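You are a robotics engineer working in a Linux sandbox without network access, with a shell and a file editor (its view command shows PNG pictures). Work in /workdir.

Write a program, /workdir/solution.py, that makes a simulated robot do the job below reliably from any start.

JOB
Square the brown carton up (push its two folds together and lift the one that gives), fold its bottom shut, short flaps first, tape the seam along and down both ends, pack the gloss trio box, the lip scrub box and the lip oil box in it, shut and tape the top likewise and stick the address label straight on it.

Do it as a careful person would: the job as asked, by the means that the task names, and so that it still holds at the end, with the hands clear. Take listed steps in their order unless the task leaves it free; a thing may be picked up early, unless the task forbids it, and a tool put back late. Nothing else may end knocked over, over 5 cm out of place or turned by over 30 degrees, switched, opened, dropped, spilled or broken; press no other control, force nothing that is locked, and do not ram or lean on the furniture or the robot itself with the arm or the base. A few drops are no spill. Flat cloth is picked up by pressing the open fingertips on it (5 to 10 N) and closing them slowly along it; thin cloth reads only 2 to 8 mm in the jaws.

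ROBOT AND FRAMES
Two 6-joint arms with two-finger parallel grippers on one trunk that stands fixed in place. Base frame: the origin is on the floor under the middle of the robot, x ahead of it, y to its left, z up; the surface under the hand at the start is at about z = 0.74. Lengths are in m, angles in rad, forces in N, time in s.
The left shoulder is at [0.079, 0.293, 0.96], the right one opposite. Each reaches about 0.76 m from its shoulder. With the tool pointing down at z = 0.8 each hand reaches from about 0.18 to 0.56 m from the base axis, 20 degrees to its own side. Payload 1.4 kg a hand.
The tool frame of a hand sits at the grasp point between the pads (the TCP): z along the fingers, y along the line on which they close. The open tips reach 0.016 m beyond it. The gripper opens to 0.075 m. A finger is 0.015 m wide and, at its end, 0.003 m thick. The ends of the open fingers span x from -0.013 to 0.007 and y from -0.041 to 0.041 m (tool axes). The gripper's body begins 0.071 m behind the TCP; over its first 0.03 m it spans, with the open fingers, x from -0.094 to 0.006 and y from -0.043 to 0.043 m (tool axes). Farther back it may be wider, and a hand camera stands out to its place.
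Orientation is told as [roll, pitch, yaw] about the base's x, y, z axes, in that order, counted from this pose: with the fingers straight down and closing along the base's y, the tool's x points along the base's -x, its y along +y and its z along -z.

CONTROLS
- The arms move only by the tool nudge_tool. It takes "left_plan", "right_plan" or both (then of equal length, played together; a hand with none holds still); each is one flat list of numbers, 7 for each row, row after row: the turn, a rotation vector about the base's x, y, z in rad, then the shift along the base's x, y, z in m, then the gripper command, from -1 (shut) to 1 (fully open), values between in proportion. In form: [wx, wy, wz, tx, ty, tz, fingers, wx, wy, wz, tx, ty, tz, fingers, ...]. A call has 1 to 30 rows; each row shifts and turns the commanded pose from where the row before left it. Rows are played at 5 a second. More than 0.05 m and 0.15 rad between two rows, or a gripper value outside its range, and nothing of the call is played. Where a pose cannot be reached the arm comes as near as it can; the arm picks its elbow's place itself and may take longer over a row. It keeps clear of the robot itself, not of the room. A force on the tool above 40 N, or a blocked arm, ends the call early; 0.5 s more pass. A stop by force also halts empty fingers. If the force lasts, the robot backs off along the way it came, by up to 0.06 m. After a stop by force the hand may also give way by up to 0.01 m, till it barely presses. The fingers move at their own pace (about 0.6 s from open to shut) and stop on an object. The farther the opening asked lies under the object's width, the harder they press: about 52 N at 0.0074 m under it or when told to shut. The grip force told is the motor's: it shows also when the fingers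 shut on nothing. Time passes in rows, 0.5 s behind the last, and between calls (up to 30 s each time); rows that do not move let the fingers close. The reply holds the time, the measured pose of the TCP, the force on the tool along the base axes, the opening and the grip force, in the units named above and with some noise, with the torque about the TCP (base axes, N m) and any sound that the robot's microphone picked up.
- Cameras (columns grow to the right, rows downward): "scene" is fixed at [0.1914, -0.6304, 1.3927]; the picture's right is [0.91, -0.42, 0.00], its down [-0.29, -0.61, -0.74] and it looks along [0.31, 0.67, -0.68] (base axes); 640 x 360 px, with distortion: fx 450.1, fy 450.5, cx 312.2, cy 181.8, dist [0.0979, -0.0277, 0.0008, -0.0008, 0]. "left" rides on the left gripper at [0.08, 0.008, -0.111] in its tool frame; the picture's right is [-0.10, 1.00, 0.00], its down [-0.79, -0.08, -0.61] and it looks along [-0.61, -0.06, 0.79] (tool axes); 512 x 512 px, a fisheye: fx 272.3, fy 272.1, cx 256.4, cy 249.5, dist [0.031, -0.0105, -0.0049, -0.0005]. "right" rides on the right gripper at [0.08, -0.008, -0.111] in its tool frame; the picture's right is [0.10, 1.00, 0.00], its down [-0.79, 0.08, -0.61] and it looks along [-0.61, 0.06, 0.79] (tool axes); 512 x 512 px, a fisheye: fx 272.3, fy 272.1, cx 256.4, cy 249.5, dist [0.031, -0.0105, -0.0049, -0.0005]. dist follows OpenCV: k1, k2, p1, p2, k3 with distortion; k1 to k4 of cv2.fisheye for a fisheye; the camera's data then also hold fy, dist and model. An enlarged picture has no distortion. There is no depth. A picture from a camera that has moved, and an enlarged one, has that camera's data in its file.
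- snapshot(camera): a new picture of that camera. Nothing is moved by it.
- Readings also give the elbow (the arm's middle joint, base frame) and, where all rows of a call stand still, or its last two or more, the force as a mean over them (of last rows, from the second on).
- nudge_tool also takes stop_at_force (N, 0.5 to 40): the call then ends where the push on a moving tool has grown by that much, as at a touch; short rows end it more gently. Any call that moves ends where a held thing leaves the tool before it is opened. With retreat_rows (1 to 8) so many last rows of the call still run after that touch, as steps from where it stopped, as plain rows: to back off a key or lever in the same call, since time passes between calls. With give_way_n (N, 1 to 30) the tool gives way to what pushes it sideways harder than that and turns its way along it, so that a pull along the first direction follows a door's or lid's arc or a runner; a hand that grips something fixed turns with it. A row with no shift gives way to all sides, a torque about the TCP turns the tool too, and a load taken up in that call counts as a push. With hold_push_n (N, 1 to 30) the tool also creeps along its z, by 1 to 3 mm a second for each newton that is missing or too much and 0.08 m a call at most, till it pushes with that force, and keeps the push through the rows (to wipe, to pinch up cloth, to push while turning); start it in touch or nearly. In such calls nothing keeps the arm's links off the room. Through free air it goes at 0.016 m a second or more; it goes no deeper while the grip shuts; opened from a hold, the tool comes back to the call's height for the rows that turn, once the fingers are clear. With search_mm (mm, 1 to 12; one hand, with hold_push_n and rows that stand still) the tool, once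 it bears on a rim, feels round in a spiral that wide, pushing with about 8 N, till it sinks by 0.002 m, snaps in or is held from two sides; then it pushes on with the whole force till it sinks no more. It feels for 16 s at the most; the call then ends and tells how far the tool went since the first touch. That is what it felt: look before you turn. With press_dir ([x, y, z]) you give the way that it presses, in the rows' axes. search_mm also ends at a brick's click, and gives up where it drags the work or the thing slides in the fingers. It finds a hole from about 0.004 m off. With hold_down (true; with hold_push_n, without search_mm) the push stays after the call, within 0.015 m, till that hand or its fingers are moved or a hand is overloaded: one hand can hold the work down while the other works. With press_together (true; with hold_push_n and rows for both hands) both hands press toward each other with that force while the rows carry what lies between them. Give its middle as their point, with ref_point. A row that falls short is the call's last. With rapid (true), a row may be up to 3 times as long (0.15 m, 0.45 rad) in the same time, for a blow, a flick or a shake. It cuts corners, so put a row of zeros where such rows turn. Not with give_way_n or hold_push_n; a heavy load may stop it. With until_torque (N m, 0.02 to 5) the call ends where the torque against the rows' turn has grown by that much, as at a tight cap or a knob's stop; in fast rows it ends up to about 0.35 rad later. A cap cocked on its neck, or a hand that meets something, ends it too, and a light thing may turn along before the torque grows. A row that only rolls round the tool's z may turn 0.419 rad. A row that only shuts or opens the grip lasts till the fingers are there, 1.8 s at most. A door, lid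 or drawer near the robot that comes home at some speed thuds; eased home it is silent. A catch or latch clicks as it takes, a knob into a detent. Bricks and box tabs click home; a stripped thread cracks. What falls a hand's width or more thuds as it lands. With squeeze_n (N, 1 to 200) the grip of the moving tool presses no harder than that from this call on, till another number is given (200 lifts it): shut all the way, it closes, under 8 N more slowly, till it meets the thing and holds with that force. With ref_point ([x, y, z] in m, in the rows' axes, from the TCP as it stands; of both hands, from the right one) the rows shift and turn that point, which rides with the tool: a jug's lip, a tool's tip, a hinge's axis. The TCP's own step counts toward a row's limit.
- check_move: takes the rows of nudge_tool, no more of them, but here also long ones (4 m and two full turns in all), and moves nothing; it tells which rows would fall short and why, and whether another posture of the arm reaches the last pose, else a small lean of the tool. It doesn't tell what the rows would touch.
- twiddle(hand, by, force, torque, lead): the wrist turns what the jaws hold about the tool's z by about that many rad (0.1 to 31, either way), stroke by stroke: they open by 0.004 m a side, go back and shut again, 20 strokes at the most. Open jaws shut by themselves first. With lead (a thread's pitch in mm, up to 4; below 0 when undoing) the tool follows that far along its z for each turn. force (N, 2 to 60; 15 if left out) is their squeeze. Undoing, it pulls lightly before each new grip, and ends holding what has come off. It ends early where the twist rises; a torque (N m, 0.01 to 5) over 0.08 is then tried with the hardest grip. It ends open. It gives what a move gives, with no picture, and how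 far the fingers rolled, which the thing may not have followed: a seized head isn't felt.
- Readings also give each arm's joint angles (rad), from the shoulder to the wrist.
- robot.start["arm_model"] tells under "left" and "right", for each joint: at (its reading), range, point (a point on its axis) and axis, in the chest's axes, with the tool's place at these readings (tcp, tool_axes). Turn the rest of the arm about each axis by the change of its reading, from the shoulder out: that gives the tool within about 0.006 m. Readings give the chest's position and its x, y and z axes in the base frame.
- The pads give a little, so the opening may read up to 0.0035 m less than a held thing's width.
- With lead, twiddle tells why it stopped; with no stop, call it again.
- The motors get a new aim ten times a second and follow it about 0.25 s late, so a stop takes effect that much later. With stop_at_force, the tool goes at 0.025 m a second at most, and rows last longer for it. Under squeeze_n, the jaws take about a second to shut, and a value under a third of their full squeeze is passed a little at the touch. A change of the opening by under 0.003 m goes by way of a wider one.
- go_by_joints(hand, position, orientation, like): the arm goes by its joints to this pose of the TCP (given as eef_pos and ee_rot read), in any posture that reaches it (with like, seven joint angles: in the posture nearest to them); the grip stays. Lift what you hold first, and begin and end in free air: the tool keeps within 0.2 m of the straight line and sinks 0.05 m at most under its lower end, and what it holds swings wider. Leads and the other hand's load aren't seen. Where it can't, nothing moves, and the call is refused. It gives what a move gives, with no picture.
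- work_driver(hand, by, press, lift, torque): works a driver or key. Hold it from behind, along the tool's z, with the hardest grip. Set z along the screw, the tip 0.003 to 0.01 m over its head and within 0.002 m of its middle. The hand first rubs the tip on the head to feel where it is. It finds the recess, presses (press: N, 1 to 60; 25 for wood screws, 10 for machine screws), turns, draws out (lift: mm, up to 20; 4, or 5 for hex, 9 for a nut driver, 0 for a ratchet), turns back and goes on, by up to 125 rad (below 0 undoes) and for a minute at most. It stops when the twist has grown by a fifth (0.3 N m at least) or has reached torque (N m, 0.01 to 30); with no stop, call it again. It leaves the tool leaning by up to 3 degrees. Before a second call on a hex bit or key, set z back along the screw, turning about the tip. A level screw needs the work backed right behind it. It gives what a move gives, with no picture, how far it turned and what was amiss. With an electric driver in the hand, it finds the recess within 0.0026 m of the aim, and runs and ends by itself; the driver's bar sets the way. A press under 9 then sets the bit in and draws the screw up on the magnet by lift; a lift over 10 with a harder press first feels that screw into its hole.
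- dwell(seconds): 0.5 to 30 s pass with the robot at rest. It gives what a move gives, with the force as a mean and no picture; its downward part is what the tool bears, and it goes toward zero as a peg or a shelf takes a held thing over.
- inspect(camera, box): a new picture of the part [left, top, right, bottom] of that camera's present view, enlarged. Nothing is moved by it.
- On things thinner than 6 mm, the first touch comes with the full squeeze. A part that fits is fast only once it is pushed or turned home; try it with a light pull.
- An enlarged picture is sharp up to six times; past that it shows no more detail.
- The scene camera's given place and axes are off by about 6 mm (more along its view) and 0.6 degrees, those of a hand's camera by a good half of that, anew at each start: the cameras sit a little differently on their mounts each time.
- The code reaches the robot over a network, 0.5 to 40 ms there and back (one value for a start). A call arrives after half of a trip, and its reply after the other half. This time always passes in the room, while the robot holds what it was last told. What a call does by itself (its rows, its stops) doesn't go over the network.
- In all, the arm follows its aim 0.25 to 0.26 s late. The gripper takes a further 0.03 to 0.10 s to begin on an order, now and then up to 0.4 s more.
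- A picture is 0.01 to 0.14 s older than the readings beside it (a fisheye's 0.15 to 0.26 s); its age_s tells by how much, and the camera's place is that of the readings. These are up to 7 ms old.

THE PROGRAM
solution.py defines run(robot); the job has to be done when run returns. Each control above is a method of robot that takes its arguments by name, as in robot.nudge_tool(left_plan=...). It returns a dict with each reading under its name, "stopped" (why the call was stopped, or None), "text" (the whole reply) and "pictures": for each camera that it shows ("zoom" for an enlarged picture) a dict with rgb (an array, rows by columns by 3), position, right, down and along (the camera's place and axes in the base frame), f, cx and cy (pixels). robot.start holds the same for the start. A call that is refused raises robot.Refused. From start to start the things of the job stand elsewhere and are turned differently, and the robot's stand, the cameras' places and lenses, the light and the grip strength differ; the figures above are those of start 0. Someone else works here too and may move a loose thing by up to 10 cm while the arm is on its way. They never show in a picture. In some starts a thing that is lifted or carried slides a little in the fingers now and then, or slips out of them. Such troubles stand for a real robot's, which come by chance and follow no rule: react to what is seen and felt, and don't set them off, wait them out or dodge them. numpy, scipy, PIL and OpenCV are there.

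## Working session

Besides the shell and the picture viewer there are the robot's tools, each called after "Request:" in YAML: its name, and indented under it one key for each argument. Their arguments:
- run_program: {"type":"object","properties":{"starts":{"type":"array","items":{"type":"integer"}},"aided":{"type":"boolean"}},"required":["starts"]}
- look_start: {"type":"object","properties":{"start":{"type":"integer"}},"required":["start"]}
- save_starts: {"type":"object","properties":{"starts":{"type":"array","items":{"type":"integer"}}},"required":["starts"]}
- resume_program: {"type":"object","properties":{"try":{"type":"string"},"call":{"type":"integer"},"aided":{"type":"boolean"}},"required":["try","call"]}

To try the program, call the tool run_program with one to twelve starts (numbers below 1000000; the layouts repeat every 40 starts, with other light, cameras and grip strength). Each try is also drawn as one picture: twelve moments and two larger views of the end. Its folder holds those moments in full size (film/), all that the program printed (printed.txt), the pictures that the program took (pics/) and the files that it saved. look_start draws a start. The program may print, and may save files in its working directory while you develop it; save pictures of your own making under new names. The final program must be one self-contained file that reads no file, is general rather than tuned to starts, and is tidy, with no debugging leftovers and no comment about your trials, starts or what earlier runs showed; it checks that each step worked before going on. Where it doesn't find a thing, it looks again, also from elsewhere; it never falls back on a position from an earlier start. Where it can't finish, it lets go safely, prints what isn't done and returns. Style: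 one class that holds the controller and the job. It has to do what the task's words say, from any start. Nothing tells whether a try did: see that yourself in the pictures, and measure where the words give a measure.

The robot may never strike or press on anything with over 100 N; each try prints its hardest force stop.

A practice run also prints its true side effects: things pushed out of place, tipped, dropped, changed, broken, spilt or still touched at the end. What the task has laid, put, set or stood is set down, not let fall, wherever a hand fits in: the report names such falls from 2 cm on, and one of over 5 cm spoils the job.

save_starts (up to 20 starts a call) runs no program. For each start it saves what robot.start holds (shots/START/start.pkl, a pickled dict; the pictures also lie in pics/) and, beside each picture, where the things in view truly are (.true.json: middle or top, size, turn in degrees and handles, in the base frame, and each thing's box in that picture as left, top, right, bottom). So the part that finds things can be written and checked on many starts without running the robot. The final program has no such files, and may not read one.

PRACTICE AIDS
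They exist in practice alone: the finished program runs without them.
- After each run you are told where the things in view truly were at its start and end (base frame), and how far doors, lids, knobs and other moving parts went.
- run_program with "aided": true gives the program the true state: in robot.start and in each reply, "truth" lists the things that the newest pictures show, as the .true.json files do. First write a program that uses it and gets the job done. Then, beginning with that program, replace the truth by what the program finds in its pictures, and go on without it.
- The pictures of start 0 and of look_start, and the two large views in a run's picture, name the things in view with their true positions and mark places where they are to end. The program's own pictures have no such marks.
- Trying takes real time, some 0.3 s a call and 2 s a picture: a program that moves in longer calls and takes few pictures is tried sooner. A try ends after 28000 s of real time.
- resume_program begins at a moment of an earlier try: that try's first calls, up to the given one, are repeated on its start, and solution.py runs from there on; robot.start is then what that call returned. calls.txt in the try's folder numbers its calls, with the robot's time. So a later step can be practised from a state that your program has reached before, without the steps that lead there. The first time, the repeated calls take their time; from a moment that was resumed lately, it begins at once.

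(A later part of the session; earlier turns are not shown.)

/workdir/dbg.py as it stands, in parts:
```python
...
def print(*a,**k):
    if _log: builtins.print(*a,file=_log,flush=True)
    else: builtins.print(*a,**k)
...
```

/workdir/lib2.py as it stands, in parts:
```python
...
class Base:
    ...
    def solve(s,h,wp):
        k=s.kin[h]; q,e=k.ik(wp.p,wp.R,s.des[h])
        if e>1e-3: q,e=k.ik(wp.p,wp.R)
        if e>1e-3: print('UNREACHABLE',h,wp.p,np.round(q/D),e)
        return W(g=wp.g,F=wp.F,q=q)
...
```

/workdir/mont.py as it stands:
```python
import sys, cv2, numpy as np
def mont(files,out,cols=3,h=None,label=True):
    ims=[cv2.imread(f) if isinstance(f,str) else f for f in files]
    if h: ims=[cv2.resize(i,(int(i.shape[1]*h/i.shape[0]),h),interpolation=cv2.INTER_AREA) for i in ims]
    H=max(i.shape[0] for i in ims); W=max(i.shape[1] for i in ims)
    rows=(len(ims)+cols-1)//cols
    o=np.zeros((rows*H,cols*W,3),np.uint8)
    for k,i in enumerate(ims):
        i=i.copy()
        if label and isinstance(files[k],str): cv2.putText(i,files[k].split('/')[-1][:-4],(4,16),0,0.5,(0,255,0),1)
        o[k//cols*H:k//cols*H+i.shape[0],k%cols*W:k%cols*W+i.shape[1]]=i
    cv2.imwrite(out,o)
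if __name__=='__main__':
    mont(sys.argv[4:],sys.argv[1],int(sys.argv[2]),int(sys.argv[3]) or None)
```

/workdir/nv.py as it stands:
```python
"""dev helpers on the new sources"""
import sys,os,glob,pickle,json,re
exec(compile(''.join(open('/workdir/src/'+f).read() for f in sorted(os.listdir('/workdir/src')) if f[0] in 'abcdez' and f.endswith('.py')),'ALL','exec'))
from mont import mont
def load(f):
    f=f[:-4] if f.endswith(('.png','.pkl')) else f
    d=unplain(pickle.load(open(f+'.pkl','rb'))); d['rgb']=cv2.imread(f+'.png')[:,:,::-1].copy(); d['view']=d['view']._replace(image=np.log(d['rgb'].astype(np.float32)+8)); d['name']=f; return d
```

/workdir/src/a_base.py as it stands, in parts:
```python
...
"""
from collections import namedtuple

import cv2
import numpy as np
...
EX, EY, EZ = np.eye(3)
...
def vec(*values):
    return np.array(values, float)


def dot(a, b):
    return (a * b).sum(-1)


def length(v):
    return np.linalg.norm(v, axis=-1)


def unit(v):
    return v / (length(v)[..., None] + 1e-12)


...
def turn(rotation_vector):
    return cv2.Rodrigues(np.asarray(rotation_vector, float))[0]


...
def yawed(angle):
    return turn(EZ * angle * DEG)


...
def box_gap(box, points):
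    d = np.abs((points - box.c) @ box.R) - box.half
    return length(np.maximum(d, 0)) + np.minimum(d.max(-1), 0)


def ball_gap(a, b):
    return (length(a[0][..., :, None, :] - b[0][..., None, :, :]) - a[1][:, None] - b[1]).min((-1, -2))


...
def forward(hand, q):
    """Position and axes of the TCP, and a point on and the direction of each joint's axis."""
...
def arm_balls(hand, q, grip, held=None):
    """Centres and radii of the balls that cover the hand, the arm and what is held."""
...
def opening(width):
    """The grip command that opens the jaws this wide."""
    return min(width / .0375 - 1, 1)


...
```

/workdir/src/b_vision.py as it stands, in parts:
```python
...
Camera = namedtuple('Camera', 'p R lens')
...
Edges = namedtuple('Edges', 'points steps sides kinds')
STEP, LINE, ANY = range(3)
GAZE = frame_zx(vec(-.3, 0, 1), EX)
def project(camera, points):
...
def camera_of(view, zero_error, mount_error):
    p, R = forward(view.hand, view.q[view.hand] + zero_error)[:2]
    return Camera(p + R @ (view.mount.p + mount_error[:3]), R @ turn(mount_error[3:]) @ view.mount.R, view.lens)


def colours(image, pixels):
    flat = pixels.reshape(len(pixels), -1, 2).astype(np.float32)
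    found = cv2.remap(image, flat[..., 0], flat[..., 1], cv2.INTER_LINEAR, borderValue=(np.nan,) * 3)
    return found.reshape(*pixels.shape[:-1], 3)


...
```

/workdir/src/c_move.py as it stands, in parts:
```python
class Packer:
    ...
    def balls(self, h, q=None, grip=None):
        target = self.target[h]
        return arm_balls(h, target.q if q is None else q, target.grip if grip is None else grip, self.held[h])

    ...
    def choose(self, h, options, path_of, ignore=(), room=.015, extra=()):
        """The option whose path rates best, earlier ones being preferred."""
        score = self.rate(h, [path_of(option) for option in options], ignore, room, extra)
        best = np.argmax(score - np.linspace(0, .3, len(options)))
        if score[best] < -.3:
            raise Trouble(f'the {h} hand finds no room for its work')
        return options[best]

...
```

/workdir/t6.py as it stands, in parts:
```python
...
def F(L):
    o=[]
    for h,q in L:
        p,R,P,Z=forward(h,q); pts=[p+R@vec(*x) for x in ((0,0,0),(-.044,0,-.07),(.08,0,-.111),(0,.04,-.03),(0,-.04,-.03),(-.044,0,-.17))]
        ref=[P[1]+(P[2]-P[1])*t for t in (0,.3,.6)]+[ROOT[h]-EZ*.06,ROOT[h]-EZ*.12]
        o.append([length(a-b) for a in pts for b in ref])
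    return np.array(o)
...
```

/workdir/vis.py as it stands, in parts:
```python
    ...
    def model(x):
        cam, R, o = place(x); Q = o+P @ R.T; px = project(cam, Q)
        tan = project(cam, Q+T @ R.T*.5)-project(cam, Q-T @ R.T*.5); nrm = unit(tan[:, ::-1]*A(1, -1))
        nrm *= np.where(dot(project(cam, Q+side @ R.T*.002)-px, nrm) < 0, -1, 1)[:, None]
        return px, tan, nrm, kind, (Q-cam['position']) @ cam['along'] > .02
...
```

View /workdir/v/m.png

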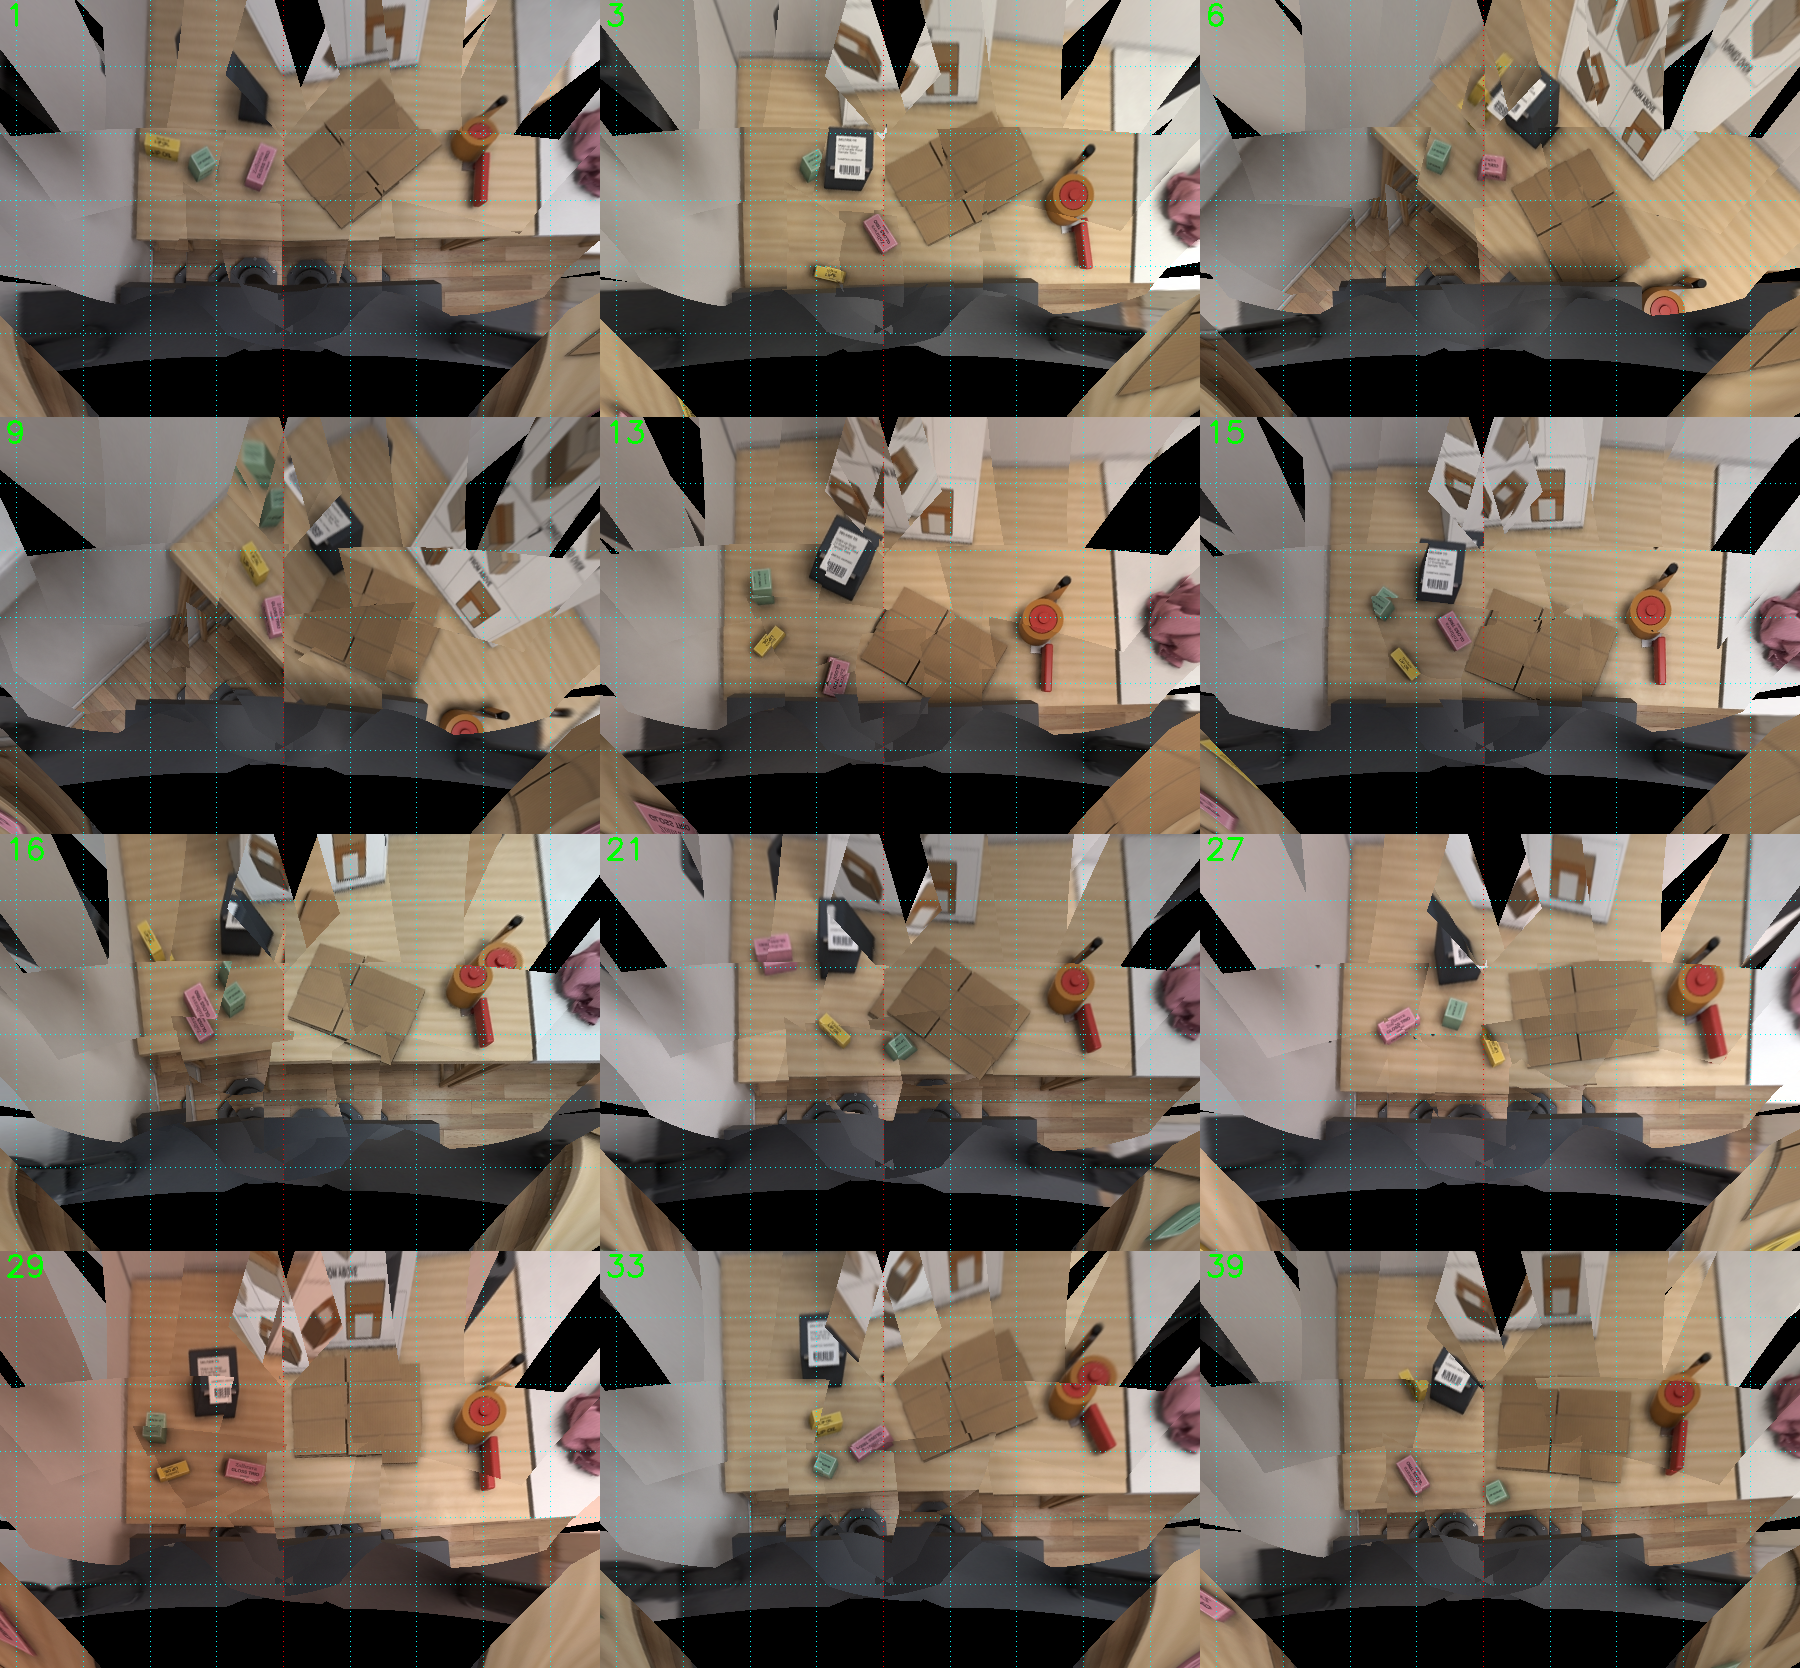

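```bash
cd /workdir; python3 mont.py v/m.png 4 450 runs/043_start1/00[56]_l.png runs/043_start6/00[56]_l.png runs/043_start16/00[56]_l.png runs/043_start6/00[9]_r.png runs/043_start6/010_r.png;  python3 mont.py v/m2.png 3 340 shots/{1,6,9,16,13,29}/pics/000_scene.png; python3 mont.py v/m3.png 1 0 v/m.png v/m2.png
```

```text
(no output)
```

View /workdir/v/m3.png

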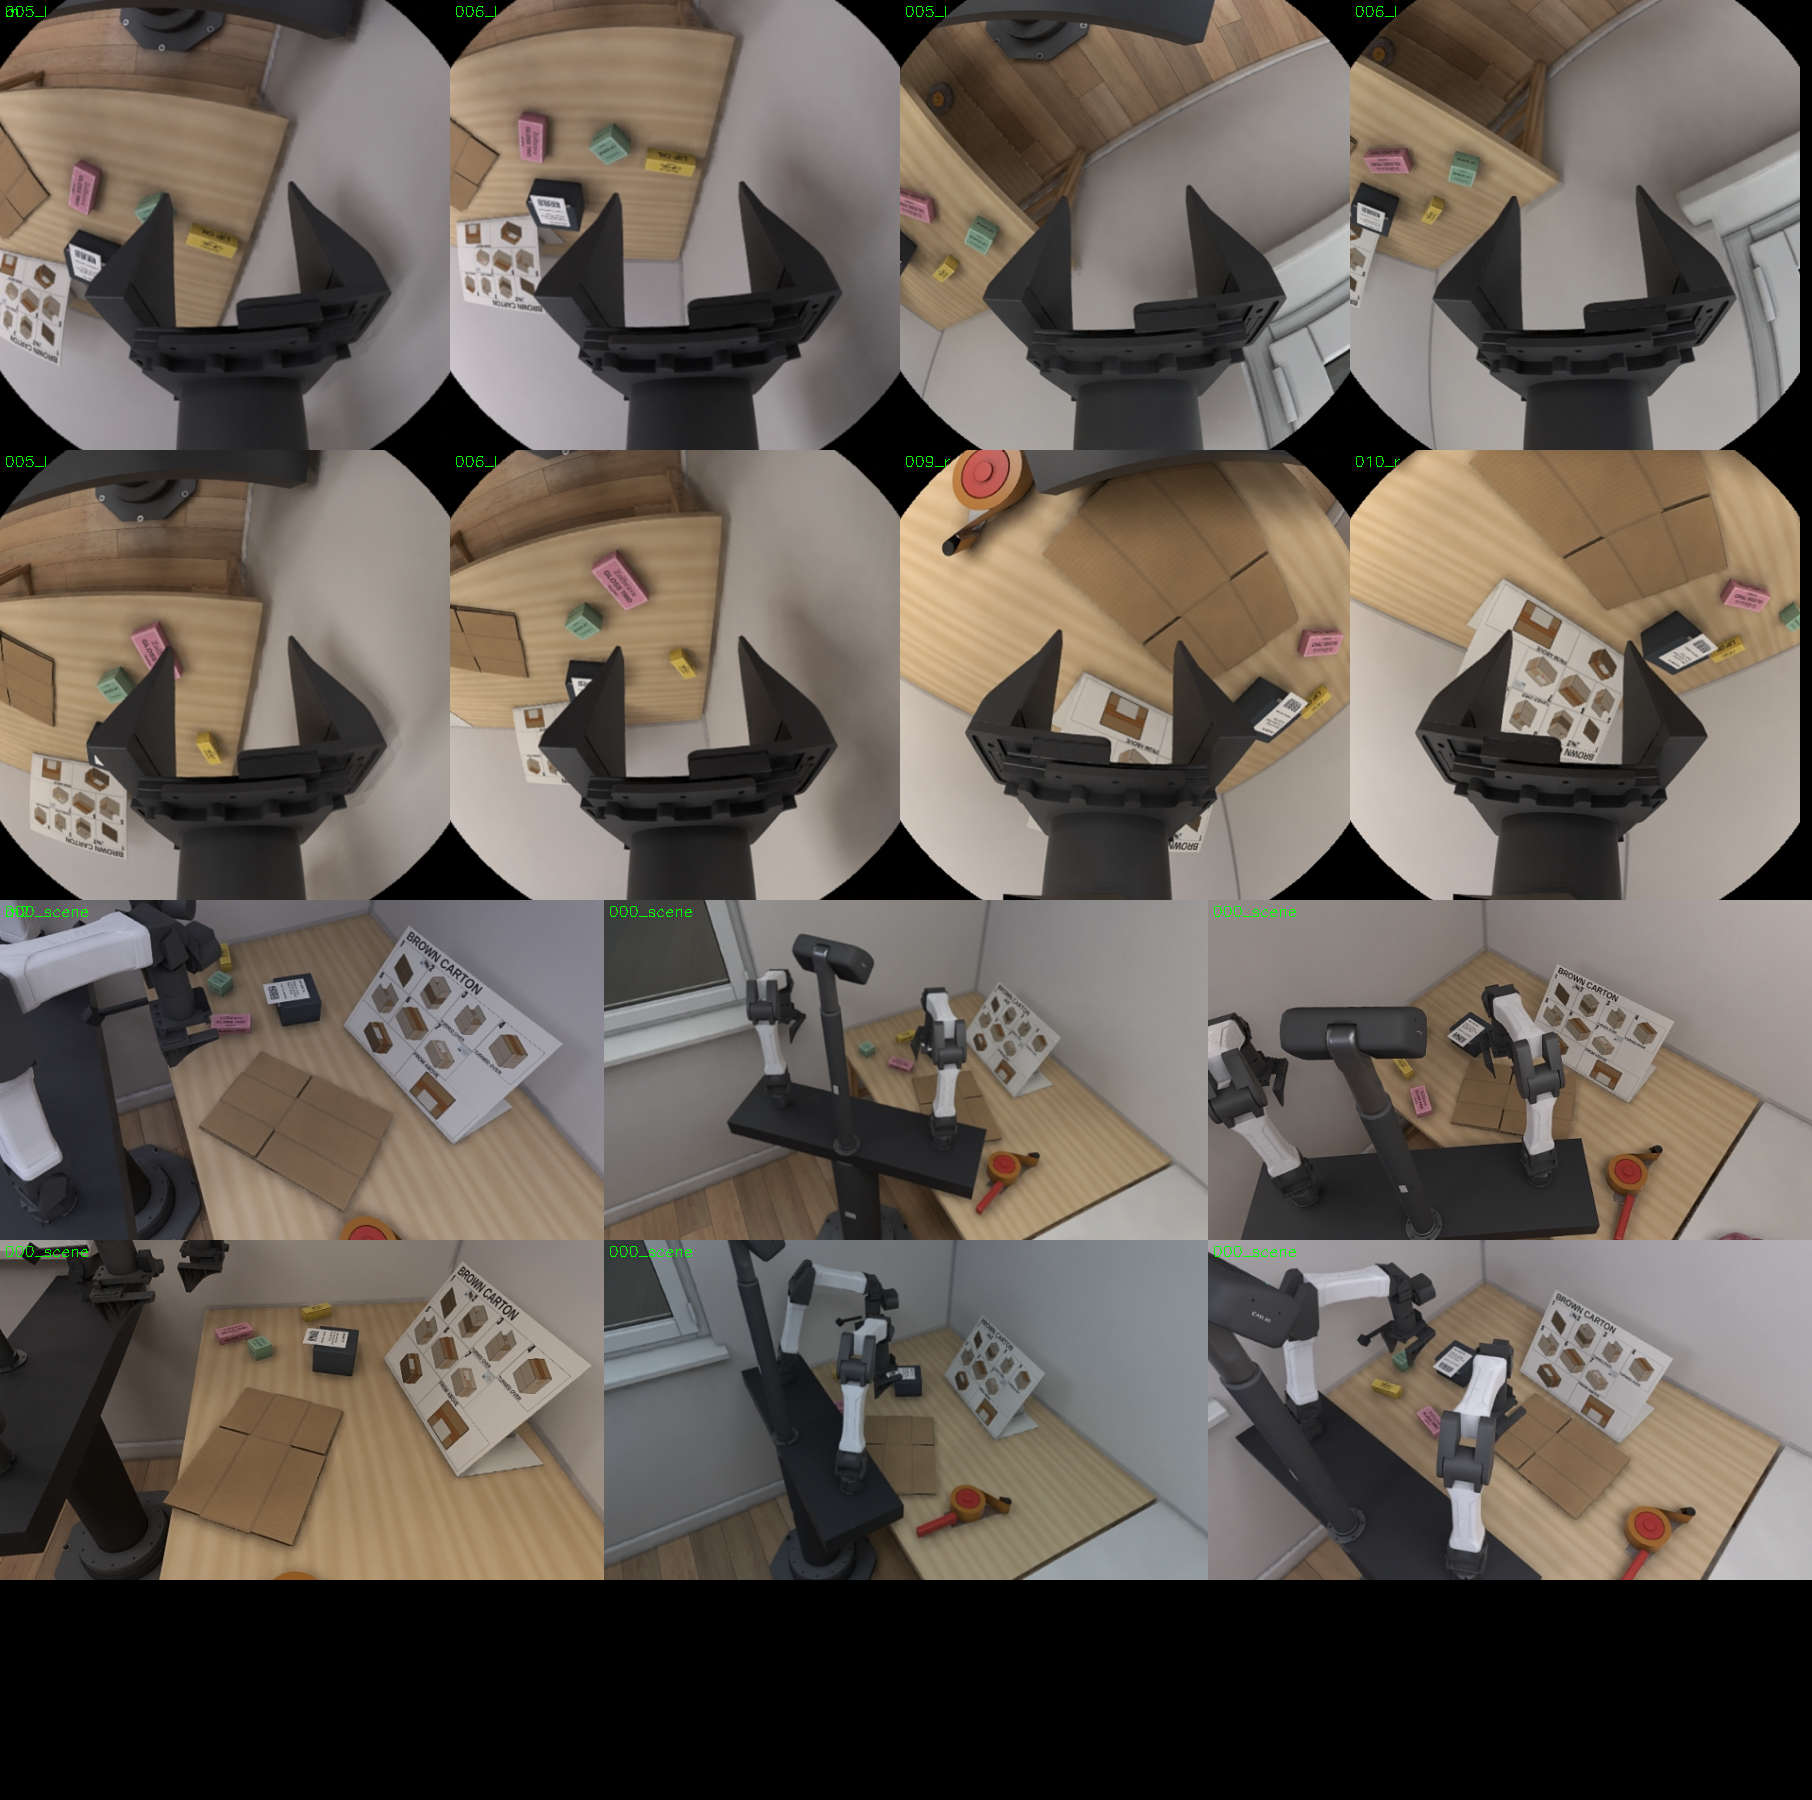

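```bash
cd /workdir
cat >> src/b_vision.py <<'E'


def blind_spots(camera, grip, size):
    """The pixels that show the hand itself or lie outside the lens; the camera is given in the tool's frame."""
    finger = np.array([[.008, -.002, .019], [-.008, -.002, .019], [.008, .006, .019], [.008, -.002, -.07],
                       [-.055, -.002, -.04], [.008, .014, -.03], [.012, .034, -.056], [-.05, .034, -.056]])
    finger = finger + EY * .01875 * (grip + 1)
    body = np.array([[x, y, z] for x in (-.09, .012) for y in (-.05, .05) for z in (-.056, -.1, -.2)])
    rows, columns = np.indices(size)
    mask = (np.hypot(columns - camera.lens[2], rows - camera.lens[3]) > 290).astype(np.uint8)
    for part in (finger, finger * vec(1, -1, 1), body):
        between = np.linspace(part[:, None], part[None], 5).reshape(-1, 3)
        cv2.fillConvexPoly(mask, cv2.convexHull(project(camera, between).astype(np.int32)), 1)
    return mask > 0


def hidden(eye, points, solids=(), balls=None):
    """Whether a box or a ball stands between the eye and each point."""
    rays, found = points - eye, np.zeros(points.shape[:-1], bool)
    for box in solids:
        start, way, half = (eye - box.c) @ box.R, rays @ box.R + 1e-12, box.half - .0006
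        near, far = (-np.sign(way) * half - start) / way, (np.sign(way) * half - start) / way
        found |= (near.max(-1) < np.minimum(far.min(-1), 1)) & (far.min(-1) > 0)
    if balls is not None:
        offsets, reach = balls[0] - eye, length(rays)[..., None]
        along = unit(rays) @ offsets.T
        found |= ((dot(offsets, offsets) - along ** 2 < (balls[1] + .012) ** 2) & (along > 0) & (along < reach)).any(-1)
    return found


def edge(a, b, side=EZ, kind=ANY, gap=.012):
    count = max(int(length(b - a) / gap + .5 + 1e-6), 1)
    same = np.ones((count, 1))
    return Edges(a + (b - a) * (np.arange(count)[:, None] + .5) / count, same * (b - a) / count, same * side,
                 np.full(count, kind))


def joined(edges):
    return Edges(*map(np.concatenate, zip(*edges)))


def placed(edges, c, R):
    return Edges(c + edges.points @ R.T, edges.steps @ R.T, edges.sides @ R.T, edges.kinds)


@cache
def block_edges(half, gap):
    axes = np.diag(half)
    return joined([edge(a * axes[i - 1] + b * axes[i - 2] - axes[i], a * axes[i - 1] + b * axes[i - 2] + axes[i], gap=gap)
                   for i in range(3) if half[i] > .004 for a in (-1, 1) for b in (-1, 1)])


def edges_of(boxes, gap=.012):
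    return joined([placed(block_edges(tuple(box.half), gap), box.c, box.R) for box in boxes])


def trace(camera, edges):
    """Where the edges' points lie in the picture, their stretch, and the direction to their bright side."""
    pixels = project(camera, edges.points)
    along = project(camera, edges.points + edges.steps) - pixels
    across = unit(along[:, ::-1] * vec(1, -1))
    flip = dot(project(camera, edges.points + edges.sides * .002) - pixels, across) < 0
    return pixels, along, np.where(flip[:, None], -across, across)


def edge_profiles(image, pixels, along, across, kinds, reach):
    """How much edge there is beside each point, every half pixel, and whether the point is in the picture."""
    offsets = np.arange(-reach - 4, reach + 4.1, .5)[:, None, None]
    strips = pixels[:, None, None] + across[:, None, None] * offsets + along[:, None, None] * np.linspace(-.4, .4, 5)[:, None]
    values = colours(image, strips).mean(2)
    slope = gaussian_filter1d(values, 1.6, 1, order=1, truncate=3) * 4
    valley = gaussian_filter1d(values.mean(2), 2.2, 1, order=2, truncate=3) * 24
    strength = np.choose(kinds[:, None], [slope.mean(2), valley, length(slope) * .7])
    strength = np.maximum(np.nan_to_num(strength[:, 8:-8]), 0)
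    return strength / (strength + .1), np.isfinite(values[:, len(offsets) // 2, 0])


def climb(J, x, profiles, covariance, blur, rng):
    """The change of the parameters x, in units of their spread, that puts most edge under the points."""
    middle, rows, best = profiles.shape[1] // 2, np.arange(len(profiles)), np.zeros(len(x))
    for b in np.geomspace(blur, max(blur / 4, .5), 6):
        soft = gaussian_filter1d(maximum_filter1d(profiles, int(b * 2) * 2 + 1, 1), b * 1.4, 1)
        soft[:, [0, -1]] = 0
        tries = best + rng.normal(size=(1000, len(x))) @ np.linalg.cholesky(covariance).T
        score = soft[rows, np.clip(np.rint(tries @ J.T * 2).astype(int) + middle, 0, 2 * middle)].mean(1)
        elite = tries[np.argsort(.002 * ((x + tries) ** 2).sum(1) - score)[:40]]
        best = elite[:12].mean(0)
        covariance = (elite - best).T @ (elite - best) / 30 + np.eye(len(x)) * 1e-6
    return best


def snuggle(J, x, profiles):
    """The change of x that puts the points on the nearest edges, its information, and how much edge they have."""
    offsets, rows = (np.arange(profiles.shape[1]) - profiles.shape[1] // 2) / 2, np.arange(len(profiles))
    peak = (profiles * np.exp(-offsets ** 2 / 18))[:, 1:-1].argmax(1) + 1
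    before, top, after = (profiles[rows, peak + k] for k in (-1, 0, 1))
    miss = offsets[peak] + .25 * np.clip((after - before) / (2 * top - before - after + 1e-6), -1, 1)
    change = np.zeros(len(x))
    for _ in range(6):
        weight = top / (1 + ((miss - J @ change) / .8) ** 2)
        information = J.T @ (J * weight[:, None])
        change = np.linalg.solve(information + np.eye(len(x)), J.T @ (weight * miss) - x)
    return change, information, weight.mean()


def fit_edges(image, model, count, reach, rng, balls=None):
    """Fits model(x), which gives a camera, edges and the solids that may hide them, to a picture."""
    x, covariance, information, support = np.zeros(count), np.eye(count), None, 0
    for reach, blur in ((reach, reach / 8), (12, 1.8), (4, 0), (3, 0)):
        camera, edges, solids = model(x)
        pixels, along, across = trace(camera, edges)
        profiles, seen = edge_profiles(image, pixels, along, across, edges.kinds, reach)
        seen &= ~hidden(camera.p, edges.points, solids, balls)
        if seen.sum() < 10:
            return Fit(x, None, 0, 0)
        nudged = [model(x + step * .01) for step in np.eye(count)]
        J = np.stack([dot(project(m[0], m[1].points) - pixels, across) * 100 for m in nudged], 1)[seen]
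        if blur:
            x = x + climb(J, x, profiles[seen], covariance, blur, rng)
            covariance = np.linalg.inv(J.T @ J / len(J) / 16 + np.eye(count))
        else:
            change, information, support = snuggle(J, x, profiles[seen])
            x = x + change
    return Fit(x, information, support, seen.mean())


# ---------------------------------------------------------------- the things

def flat_edges(eye):
    """Edges and creases of the flat carton; x runs from its left fold to its right one, past its lower long wall."""
    def at(u, w):
        return vec(u, w, .007 + min((u + .11) / .16, 1) * .0056)

    edges = [edge(at(.27, -.048), at(.27, .048), EX, STEP), edge(at(.05, -.045), at(.05, .045), EX, LINE)]
    for k in (1, -1):
        edges += [edge(at(.053, k * .13), at(.267, k * .13), EY * k, STEP),
                  edge(at(.268, k * .052), at(.268, k * .128), EX, STEP),
                  edge(at(-.107, k * .0465), at(.047, k * .0465), EY, LINE),
                  edge(at(.053, k * .05), at(.267, k * .05), EY, LINE),
                  edge(at(.05, k * .055), at(.05, k * .125), EX, LINE),
                  edge(at(-.107, k * .1265), at(.047, k * .1265), EY * k, STEP) if eye[1] * k < .127
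                  else edge(vec(-.107, k * .13, 0), vec(.047, k * .13, 0), EY * k, STEP)]
    height = .007 * (eye[0] > -.11)
    return joined(edges + [edge(vec(-.109, -.125, height), vec(-.109, .125, height), -EX, STEP)])
E
python3 - <<'E'
s=open('src/b_vision.py').read()
s=s.replace("STEP, LINE, ANY = range(3)","# Fitted parameters, their information, how much edge the model's points lie on, and the share of them in sight.\nFit = namedtuple('Fit', 'x information support share')\nSTEP, LINE, ANY = range(3)")
open('src/b_vision.py','w').write(s)
s=open('src/a_base.py').read()
s=s.replace("from collections import namedtuple\n","from collections import namedtuple\nfrom functools import cache\n")
open('src/a_base.py','w').write(s)
E
cat > t8.py <<'E'
from nv import *
ims=[]
for f in ('043_start1/006_l','043_start6/009_r'):
    d=load('runs/'+f); v=d['view']; m=blind_spots(Camera(v.mount.p,v.mount.R,v.lens),v.grip[v.hand],(512,512))
    im=cv2.convertScaleAbs(d['rgb'][:,:,::-1],alpha=1.5); cv2.drawContours(im,cv2.findContours(m.astype(np.uint8),cv2.RETR_LIST,1)[0],-1,(0,255,0),1); ims.append(im)
d=pickle.load(open('runs/042_start26/11_left.pkl','rb')); print(d['last']['left_grip_width']); v=load('runs/043_start1/006_l')['view']
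m=blind_spots(Camera(v.mount.p,v.mount.R,v.lens),opening(d['last']['left_grip_width']),(512,512)); im=cv2.convertScaleAbs(cv2.imread('runs/042_start26/11_left.png'),alpha=1.5); cv2.drawContours(im,cv2.findContours(m.astype(np.uint8),cv2.RETR_LIST,1)[0],-1,(0,255,0),1); ims.append(im)
X,Y=np.meshgrid(np.arange(.3,-.05,-.001),np.arange(.5,-.012,-.001),indexing='ij')
for f,k in (('043_start1/005_l',1),('043_start6/005_l',1),('043_start6/009_r',-1)):
    d=load('runs/'+f); cam=camera_of(d['view'],np.zeros(6),np.zeros(6)); im=np.nan_to_num(colours(d['rgb'][:,:,::-1].astype(np.float32),project(cam,np.stack([X,Y*k,0*X+.895],-1)))).astype(np.uint8); im=cv2.convertScaleAbs(im,alpha=1.6)
    for x in (.1,.15): im[int((.3-x)/.001),::4]=(255,255,0)
    for y in (.35,.4,.45): im[::4,int((.5-y)/.001)]=(255,255,0)
    ims.append(im)
mont(ims,'v/m.png',3)
E
python3 t8.py
```

```text
0.0112
```

View /workdir/v/m.png

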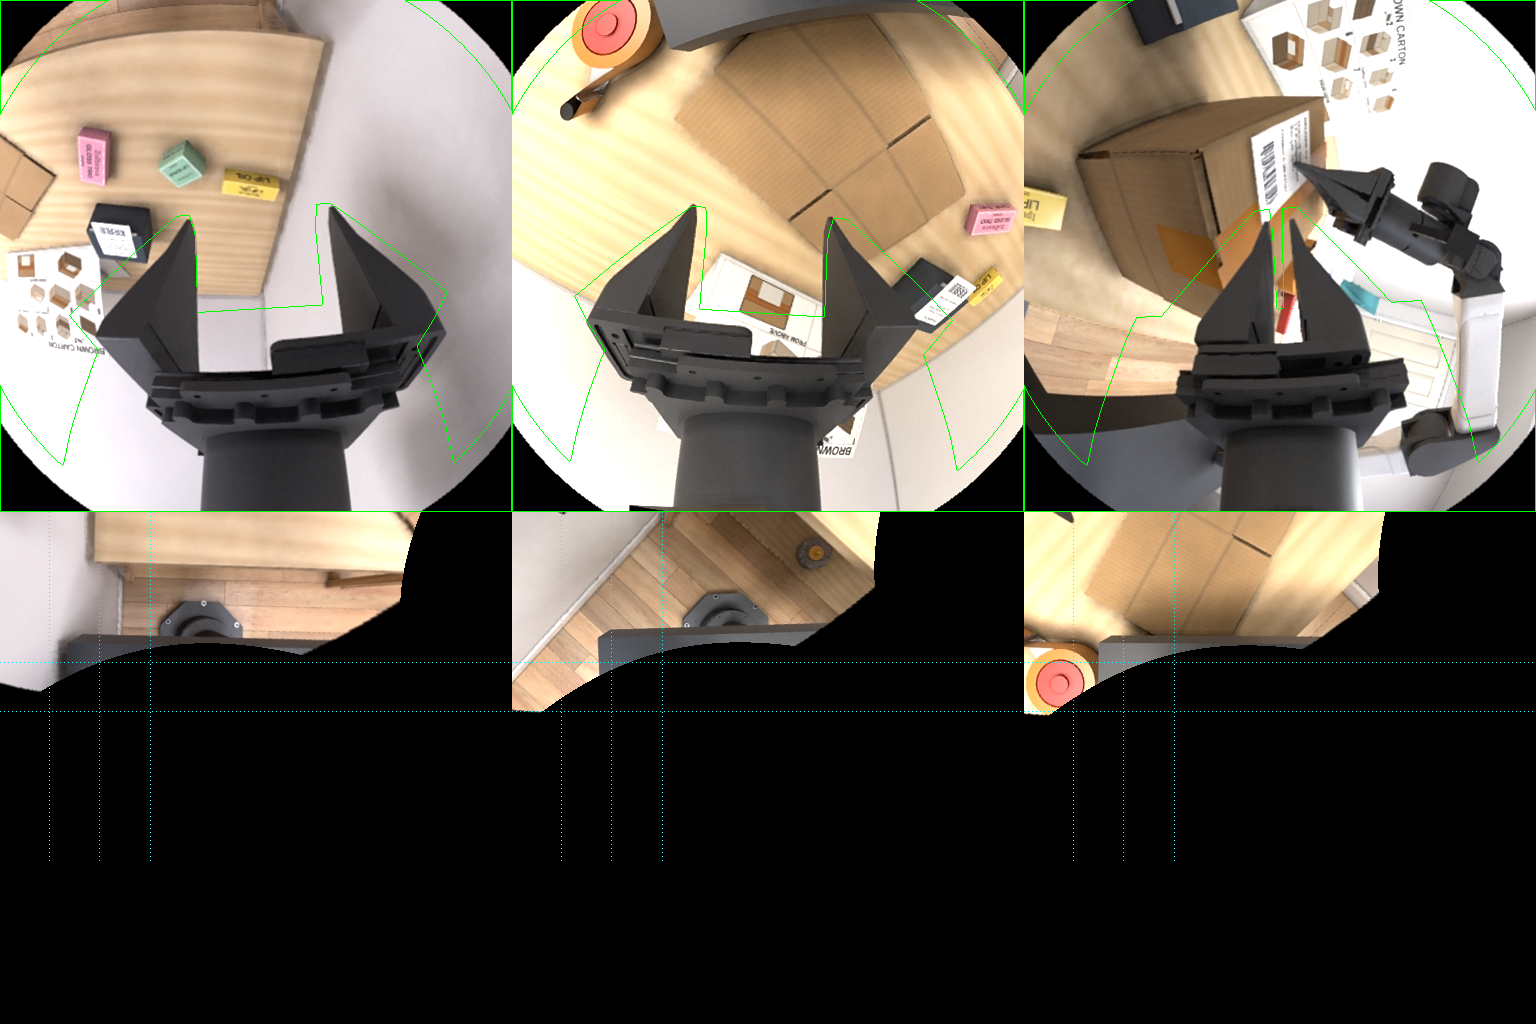

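```bash
cd /workdir; cat > t6b.py <<'E'
exec(open('t6.py').read().split('def feats')[0])
def G(L):
    C=np.array([arm_balls(h,q,1)[0] for h,q in L]); r=arm_balls(*L[0],1)[1]; C[...,1]=np.abs(C[...,1])
    P=np.array([forward(h,q)[2] for h,q in L]); up=P[:,1:2]+(P[:,2:3]-P[:,1:2])*np.linspace(0,1,9)[:,None]; up[...,1]=np.abs(up[...,1])
    return C[:,:-5],r[:-5],ball_gap((C[:,:28],r[:28]),(up,np.zeros(9))),(box_gap(Box(vec(-.1,0,1.3),np.eye(3),vec(.08,.08,.5)),C)-r).min(1)
Cb,r,ub,mb=G(bad); Co,r,uo,mo=G(ok)
for x in (.14,.15,.16,.17,.18):
  for z in (.88,.895,.91):
    b=Box(vec(x-.2,0,z-.03),np.eye(3),vec(.2,.425,.03)); gb,go=(box_gap(b,Cb)-r).min(1),(box_gap(b,Co)-r).min(1)
    print(x,z,*[(int(((gb>0)&(ub>t)&(mb>0)).sum()),int(((go<0)|(uo<t)).sum())) for t in (.05,.06,.07,.08)])
E
python3 t6b.py
cat > t9.py <<'E'
from nv import *
SIG=vec(2.5*DEG,2.5*DEG,2.5*DEG,.007,.007,.007)
def nudge(cam,x,about): R=turn(x[:3]); return cam._replace(p=about+R@(cam.p-about)+x[3:6],R=R@cam.R)
def camfit(d,c,R):
    v=d['view']; h=v.hand; cam=camera_of(v,np.zeros(6),np.zeros(6)); p=forward(h,v.q[h])[0]
    img=v.image.copy(); img[blind_spots(Camera(v.mount.p,v.mount.R,v.lens),v.grip[h],(512,512))]=np.nan
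    E=placed(flat_edges((cam.p-c)@R),c,R); model=lambda x:(nudge(cam,x*SIG,p),E,())
    f=fit_edges(img,model,6,44,np.random.default_rng(0),arm_balls(OTHER[h],v.q[OTHER[h]],1))
    im=d['rgb'][:,:,::-1].copy()
    for q in project(model(f.x)[0],E.points): cv2.circle(im,tuple(np.round(q*16).astype(int)),14,(0,255,0),-1,cv2.LINE_AA,4)
    return f,im
def flat_true(T):
    a=[];b=[]
    for k,p in (('brown carton',(0,0)),('brown carton left wall',(-.03,0)),('brown carton back wall',(.16,0)),('brown carton right wall',(.19,0)),('brown carton back top flap',(.16,.0905)),('brown carton back bottom flap',(.16,-.0905)),('brown carton front top flap',(0,.0905)),('brown carton front bottom flap',(0,-.0905)),('brown carton left top flap',(-.03,.087)),('brown carton left bottom flap',(-.03,-.087)),('brown carton right top flap',(.19,.087)),('brown carton right bottom flap',(.19,-.087))):
        if k in T: a.append(complex(*p)); b.append(complex(*T[k]['centre'][:2]))
    a=np.array(a);b=np.array(b); r=((b-b.mean())*np.conj(a-a.mean())).sum(); r/=abs(r); c=b.mean()-r*a.mean()
    return vec(c.real,c.imag,TABLE),yawed(np.angle(r)/DEG)
if __name__=='__main__':
  out=[]; t0=time.time()
  for n in (1,3,16,21,29,33,39,6,27):
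    fs=sorted(glob.glob(f'runs/043_start{n}/0*.pkl')); c,R=flat_true(load(fs[-1])['truth']); ims=[]; line=''
    for f in fs:
        d=load(f); F,im=camfit(d,c,R); h=d['view'].hand; line+=f' {h[0]}{F.support:.2f}/{F.share:.1f}'
        if F.information is not None: out.append((n,h,d['view'].q[h],F.x*SIG,F.support,F.share,F.information/np.outer(SIG,SIG),d['side'],f))
        ims.append(im[:340])
    print(n,line)
    if n==16: mont(ims[-12:],'v/m.png',4)
  pickle.dump(out,open('v/cal2.pkl','wb')); print(time.time()-t0,len(out))
E
python3 t9.py
```

```text
0.14 0.88 (58, 161) (54, 257) (49, 413) (40, 599)
0.14 0.895 (48, 211) (44, 303) (40, 449) (35, 631)
0.14 0.91 (44, 259) (42, 340) (38, 479) (33, 655)
0.15 0.88 (39, 174) (36, 269) (32, 423) (27, 607)
0.15 0.895 (34, 234) (31, 325) (27, 469) (23, 648)
0.15 0.91 (29, 294) (28, 374) (24, 510) (21, 678)
0.16 0.88 (22, 197) (20, 292) (16, 443) (12, 625)
0.16 0.895 (22, 267) (20, 356) (16, 494) (13, 671)
0.16 0.91 (21, 339) (21, 417) (17, 548) (14, 713)
0.17 0.88 (14, 232) (12, 326) (10, 475) (8, 652)
0.17 0.895 (14, 316) (12, 402) (10, 537) (8, 707)
0.17 0.91 (16, 393) (16, 467) (12, 594) (10, 751)
0.18 0.88 (11, 267) (9, 359) (7, 505) (5, 679)
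0.18 0.895 (11, 363) (9, 445) (7, 576) (5, 742)
0.18 0.91 (13, 453) (13, 522) (10, 643) (8, 797)
1  l0.33/0.6 r0.35/0.6 l0.31/0.8 l0.00/0.0 l0.46/0.4 l0.48/0.4 r0.35/0.9 r0.35/0.6 r0.37/0.7 r0.32/1.0 r0.22/0.8 r0.29/0.9 r0.30/0.9 r0.32/0.9 r0.32/1.0 r0.31/0.9 l0.34/0.9 l0.36/0.9 l0.31/0.9 l0.33/0.9 l0.28/0.9 l0.30/0.9
3  l0.37/0.6 r0.36/0.7 l0.32/0.8 l0.49/0.1 l0.53/0.3 l0.54/0.3 r0.34/0.8 r0.33/0.8 r0.35/0.8 r0.33/1.0 r0.30/0.9 r0.33/0.8 r0.34/0.9 r0.31/0.9 r0.34/1.0 r0.30/0.9 l0.30/0.9 l0.40/0.9 l0.32/0.7 l0.37/0.9 l0.32/0.9 l0.33/0.9
16  l0.30/0.5 r0.33/0.6 l0.32/0.7 l0.00/0.0 l0.40/0.5 l0.44/0.6 r0.38/0.8 r0.36/0.6 r0.37/0.8 r0.39/1.0 r0.23/0.7 r0.35/0.9 r0.35/0.9 r0.23/0.9 r0.37/0.9 r0.34/0.9 l0.30/0.9 l0.31/0.9 l0.30/0.8 l0.31/0.8 l0.31/0.9 l0.32/0.8
21  l0.32/0.7 r0.31/0.9 l0.29/0.8 l0.53/0.1 l0.39/0.6 l0.39/0.5 r0.34/0.8 r0.33/0.6 r0.31/0.8 r0.35/1.0 r0.22/0.8 r0.31/0.9 r0.33/0.9 r0.36/1.0 r0.35/0.9 r0.26/0.7 l0.30/0.9 l0.30/0.9 l0.31/0.9 l0.33/0.8 l0.32/0.9 l0.29/0.9
29  l0.32/0.6 r0.33/0.7 l0.31/0.7 l0.00/0.0 l0.45/0.2 l0.37/0.4 r0.29/0.8 r0.34/0.6 r0.33/0.8 r0.30/1.0 r0.23/0.7 r0.32/0.9 r0.27/0.8 r0.26/0.9 r0.21/0.9 r0.23/0.8 l0.30/0.9 l0.27/0.9 l0.32/0.7 l0.27/0.9 l0.25/0.9 l0.32/0.9
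33  l0.38/0.5 r0.32/0.6 l0.33/0.9 l0.00/0.0 l0.55/0.2 l0.43/0.5 r0.33/0.8 r0.32/0.6 r0.34/0.6 r0.30/1.0 r0.28/0.9 r0.28/0.9 r0.29/0.9 r0.29/0.9 r0.30/0.9 r0.29/0.9 l0.36/0.9 l0.35/0.9 l0.35/1.0 l0.33/0.9 l0.30/0.9 l0.29/0.9
39  l0.32/0.7 r0.33/0.8 l0.36/0.8 l0.44/0.1 l0.43/0.3 l0.46/0.3 r0.32/0.8 r0.32/0.7 r0.32/0.9 r0.34/1.0 r0.29/0.6 r0.33/0.8 r0.32/0.9 r0.35/1.0 r0.29/0.9 r0.28/0.9 l0.36/0.9 l0.38/0.9 l0.33/0.7 l0.33/0.9 l0.34/0.9 l0.33/0.9
6  l0.35/0.2 r0.29/0.9 l0.29/0.7 l0.31/0.4 l0.00/0.0 l0.00/0.0 r0.32/0.5 r0.29/0.8 r0.24/0.9 r0.27/0.7 r0.31/0.9 r0.31/0.9 r0.25/0.8 r0.25/0.9
27  l0.27/0.8 r0.29/0.8 l0.41/0.7 l0.29/0.4 l0.56/0.2 l0.59/0.2 r0.36/0.7 r0.29/0.8 r0.26/0.7 r0.30/1.0 r0.31/0.9 r0.20/0.8 r0.30/0.9
19.03194761276245 175
```

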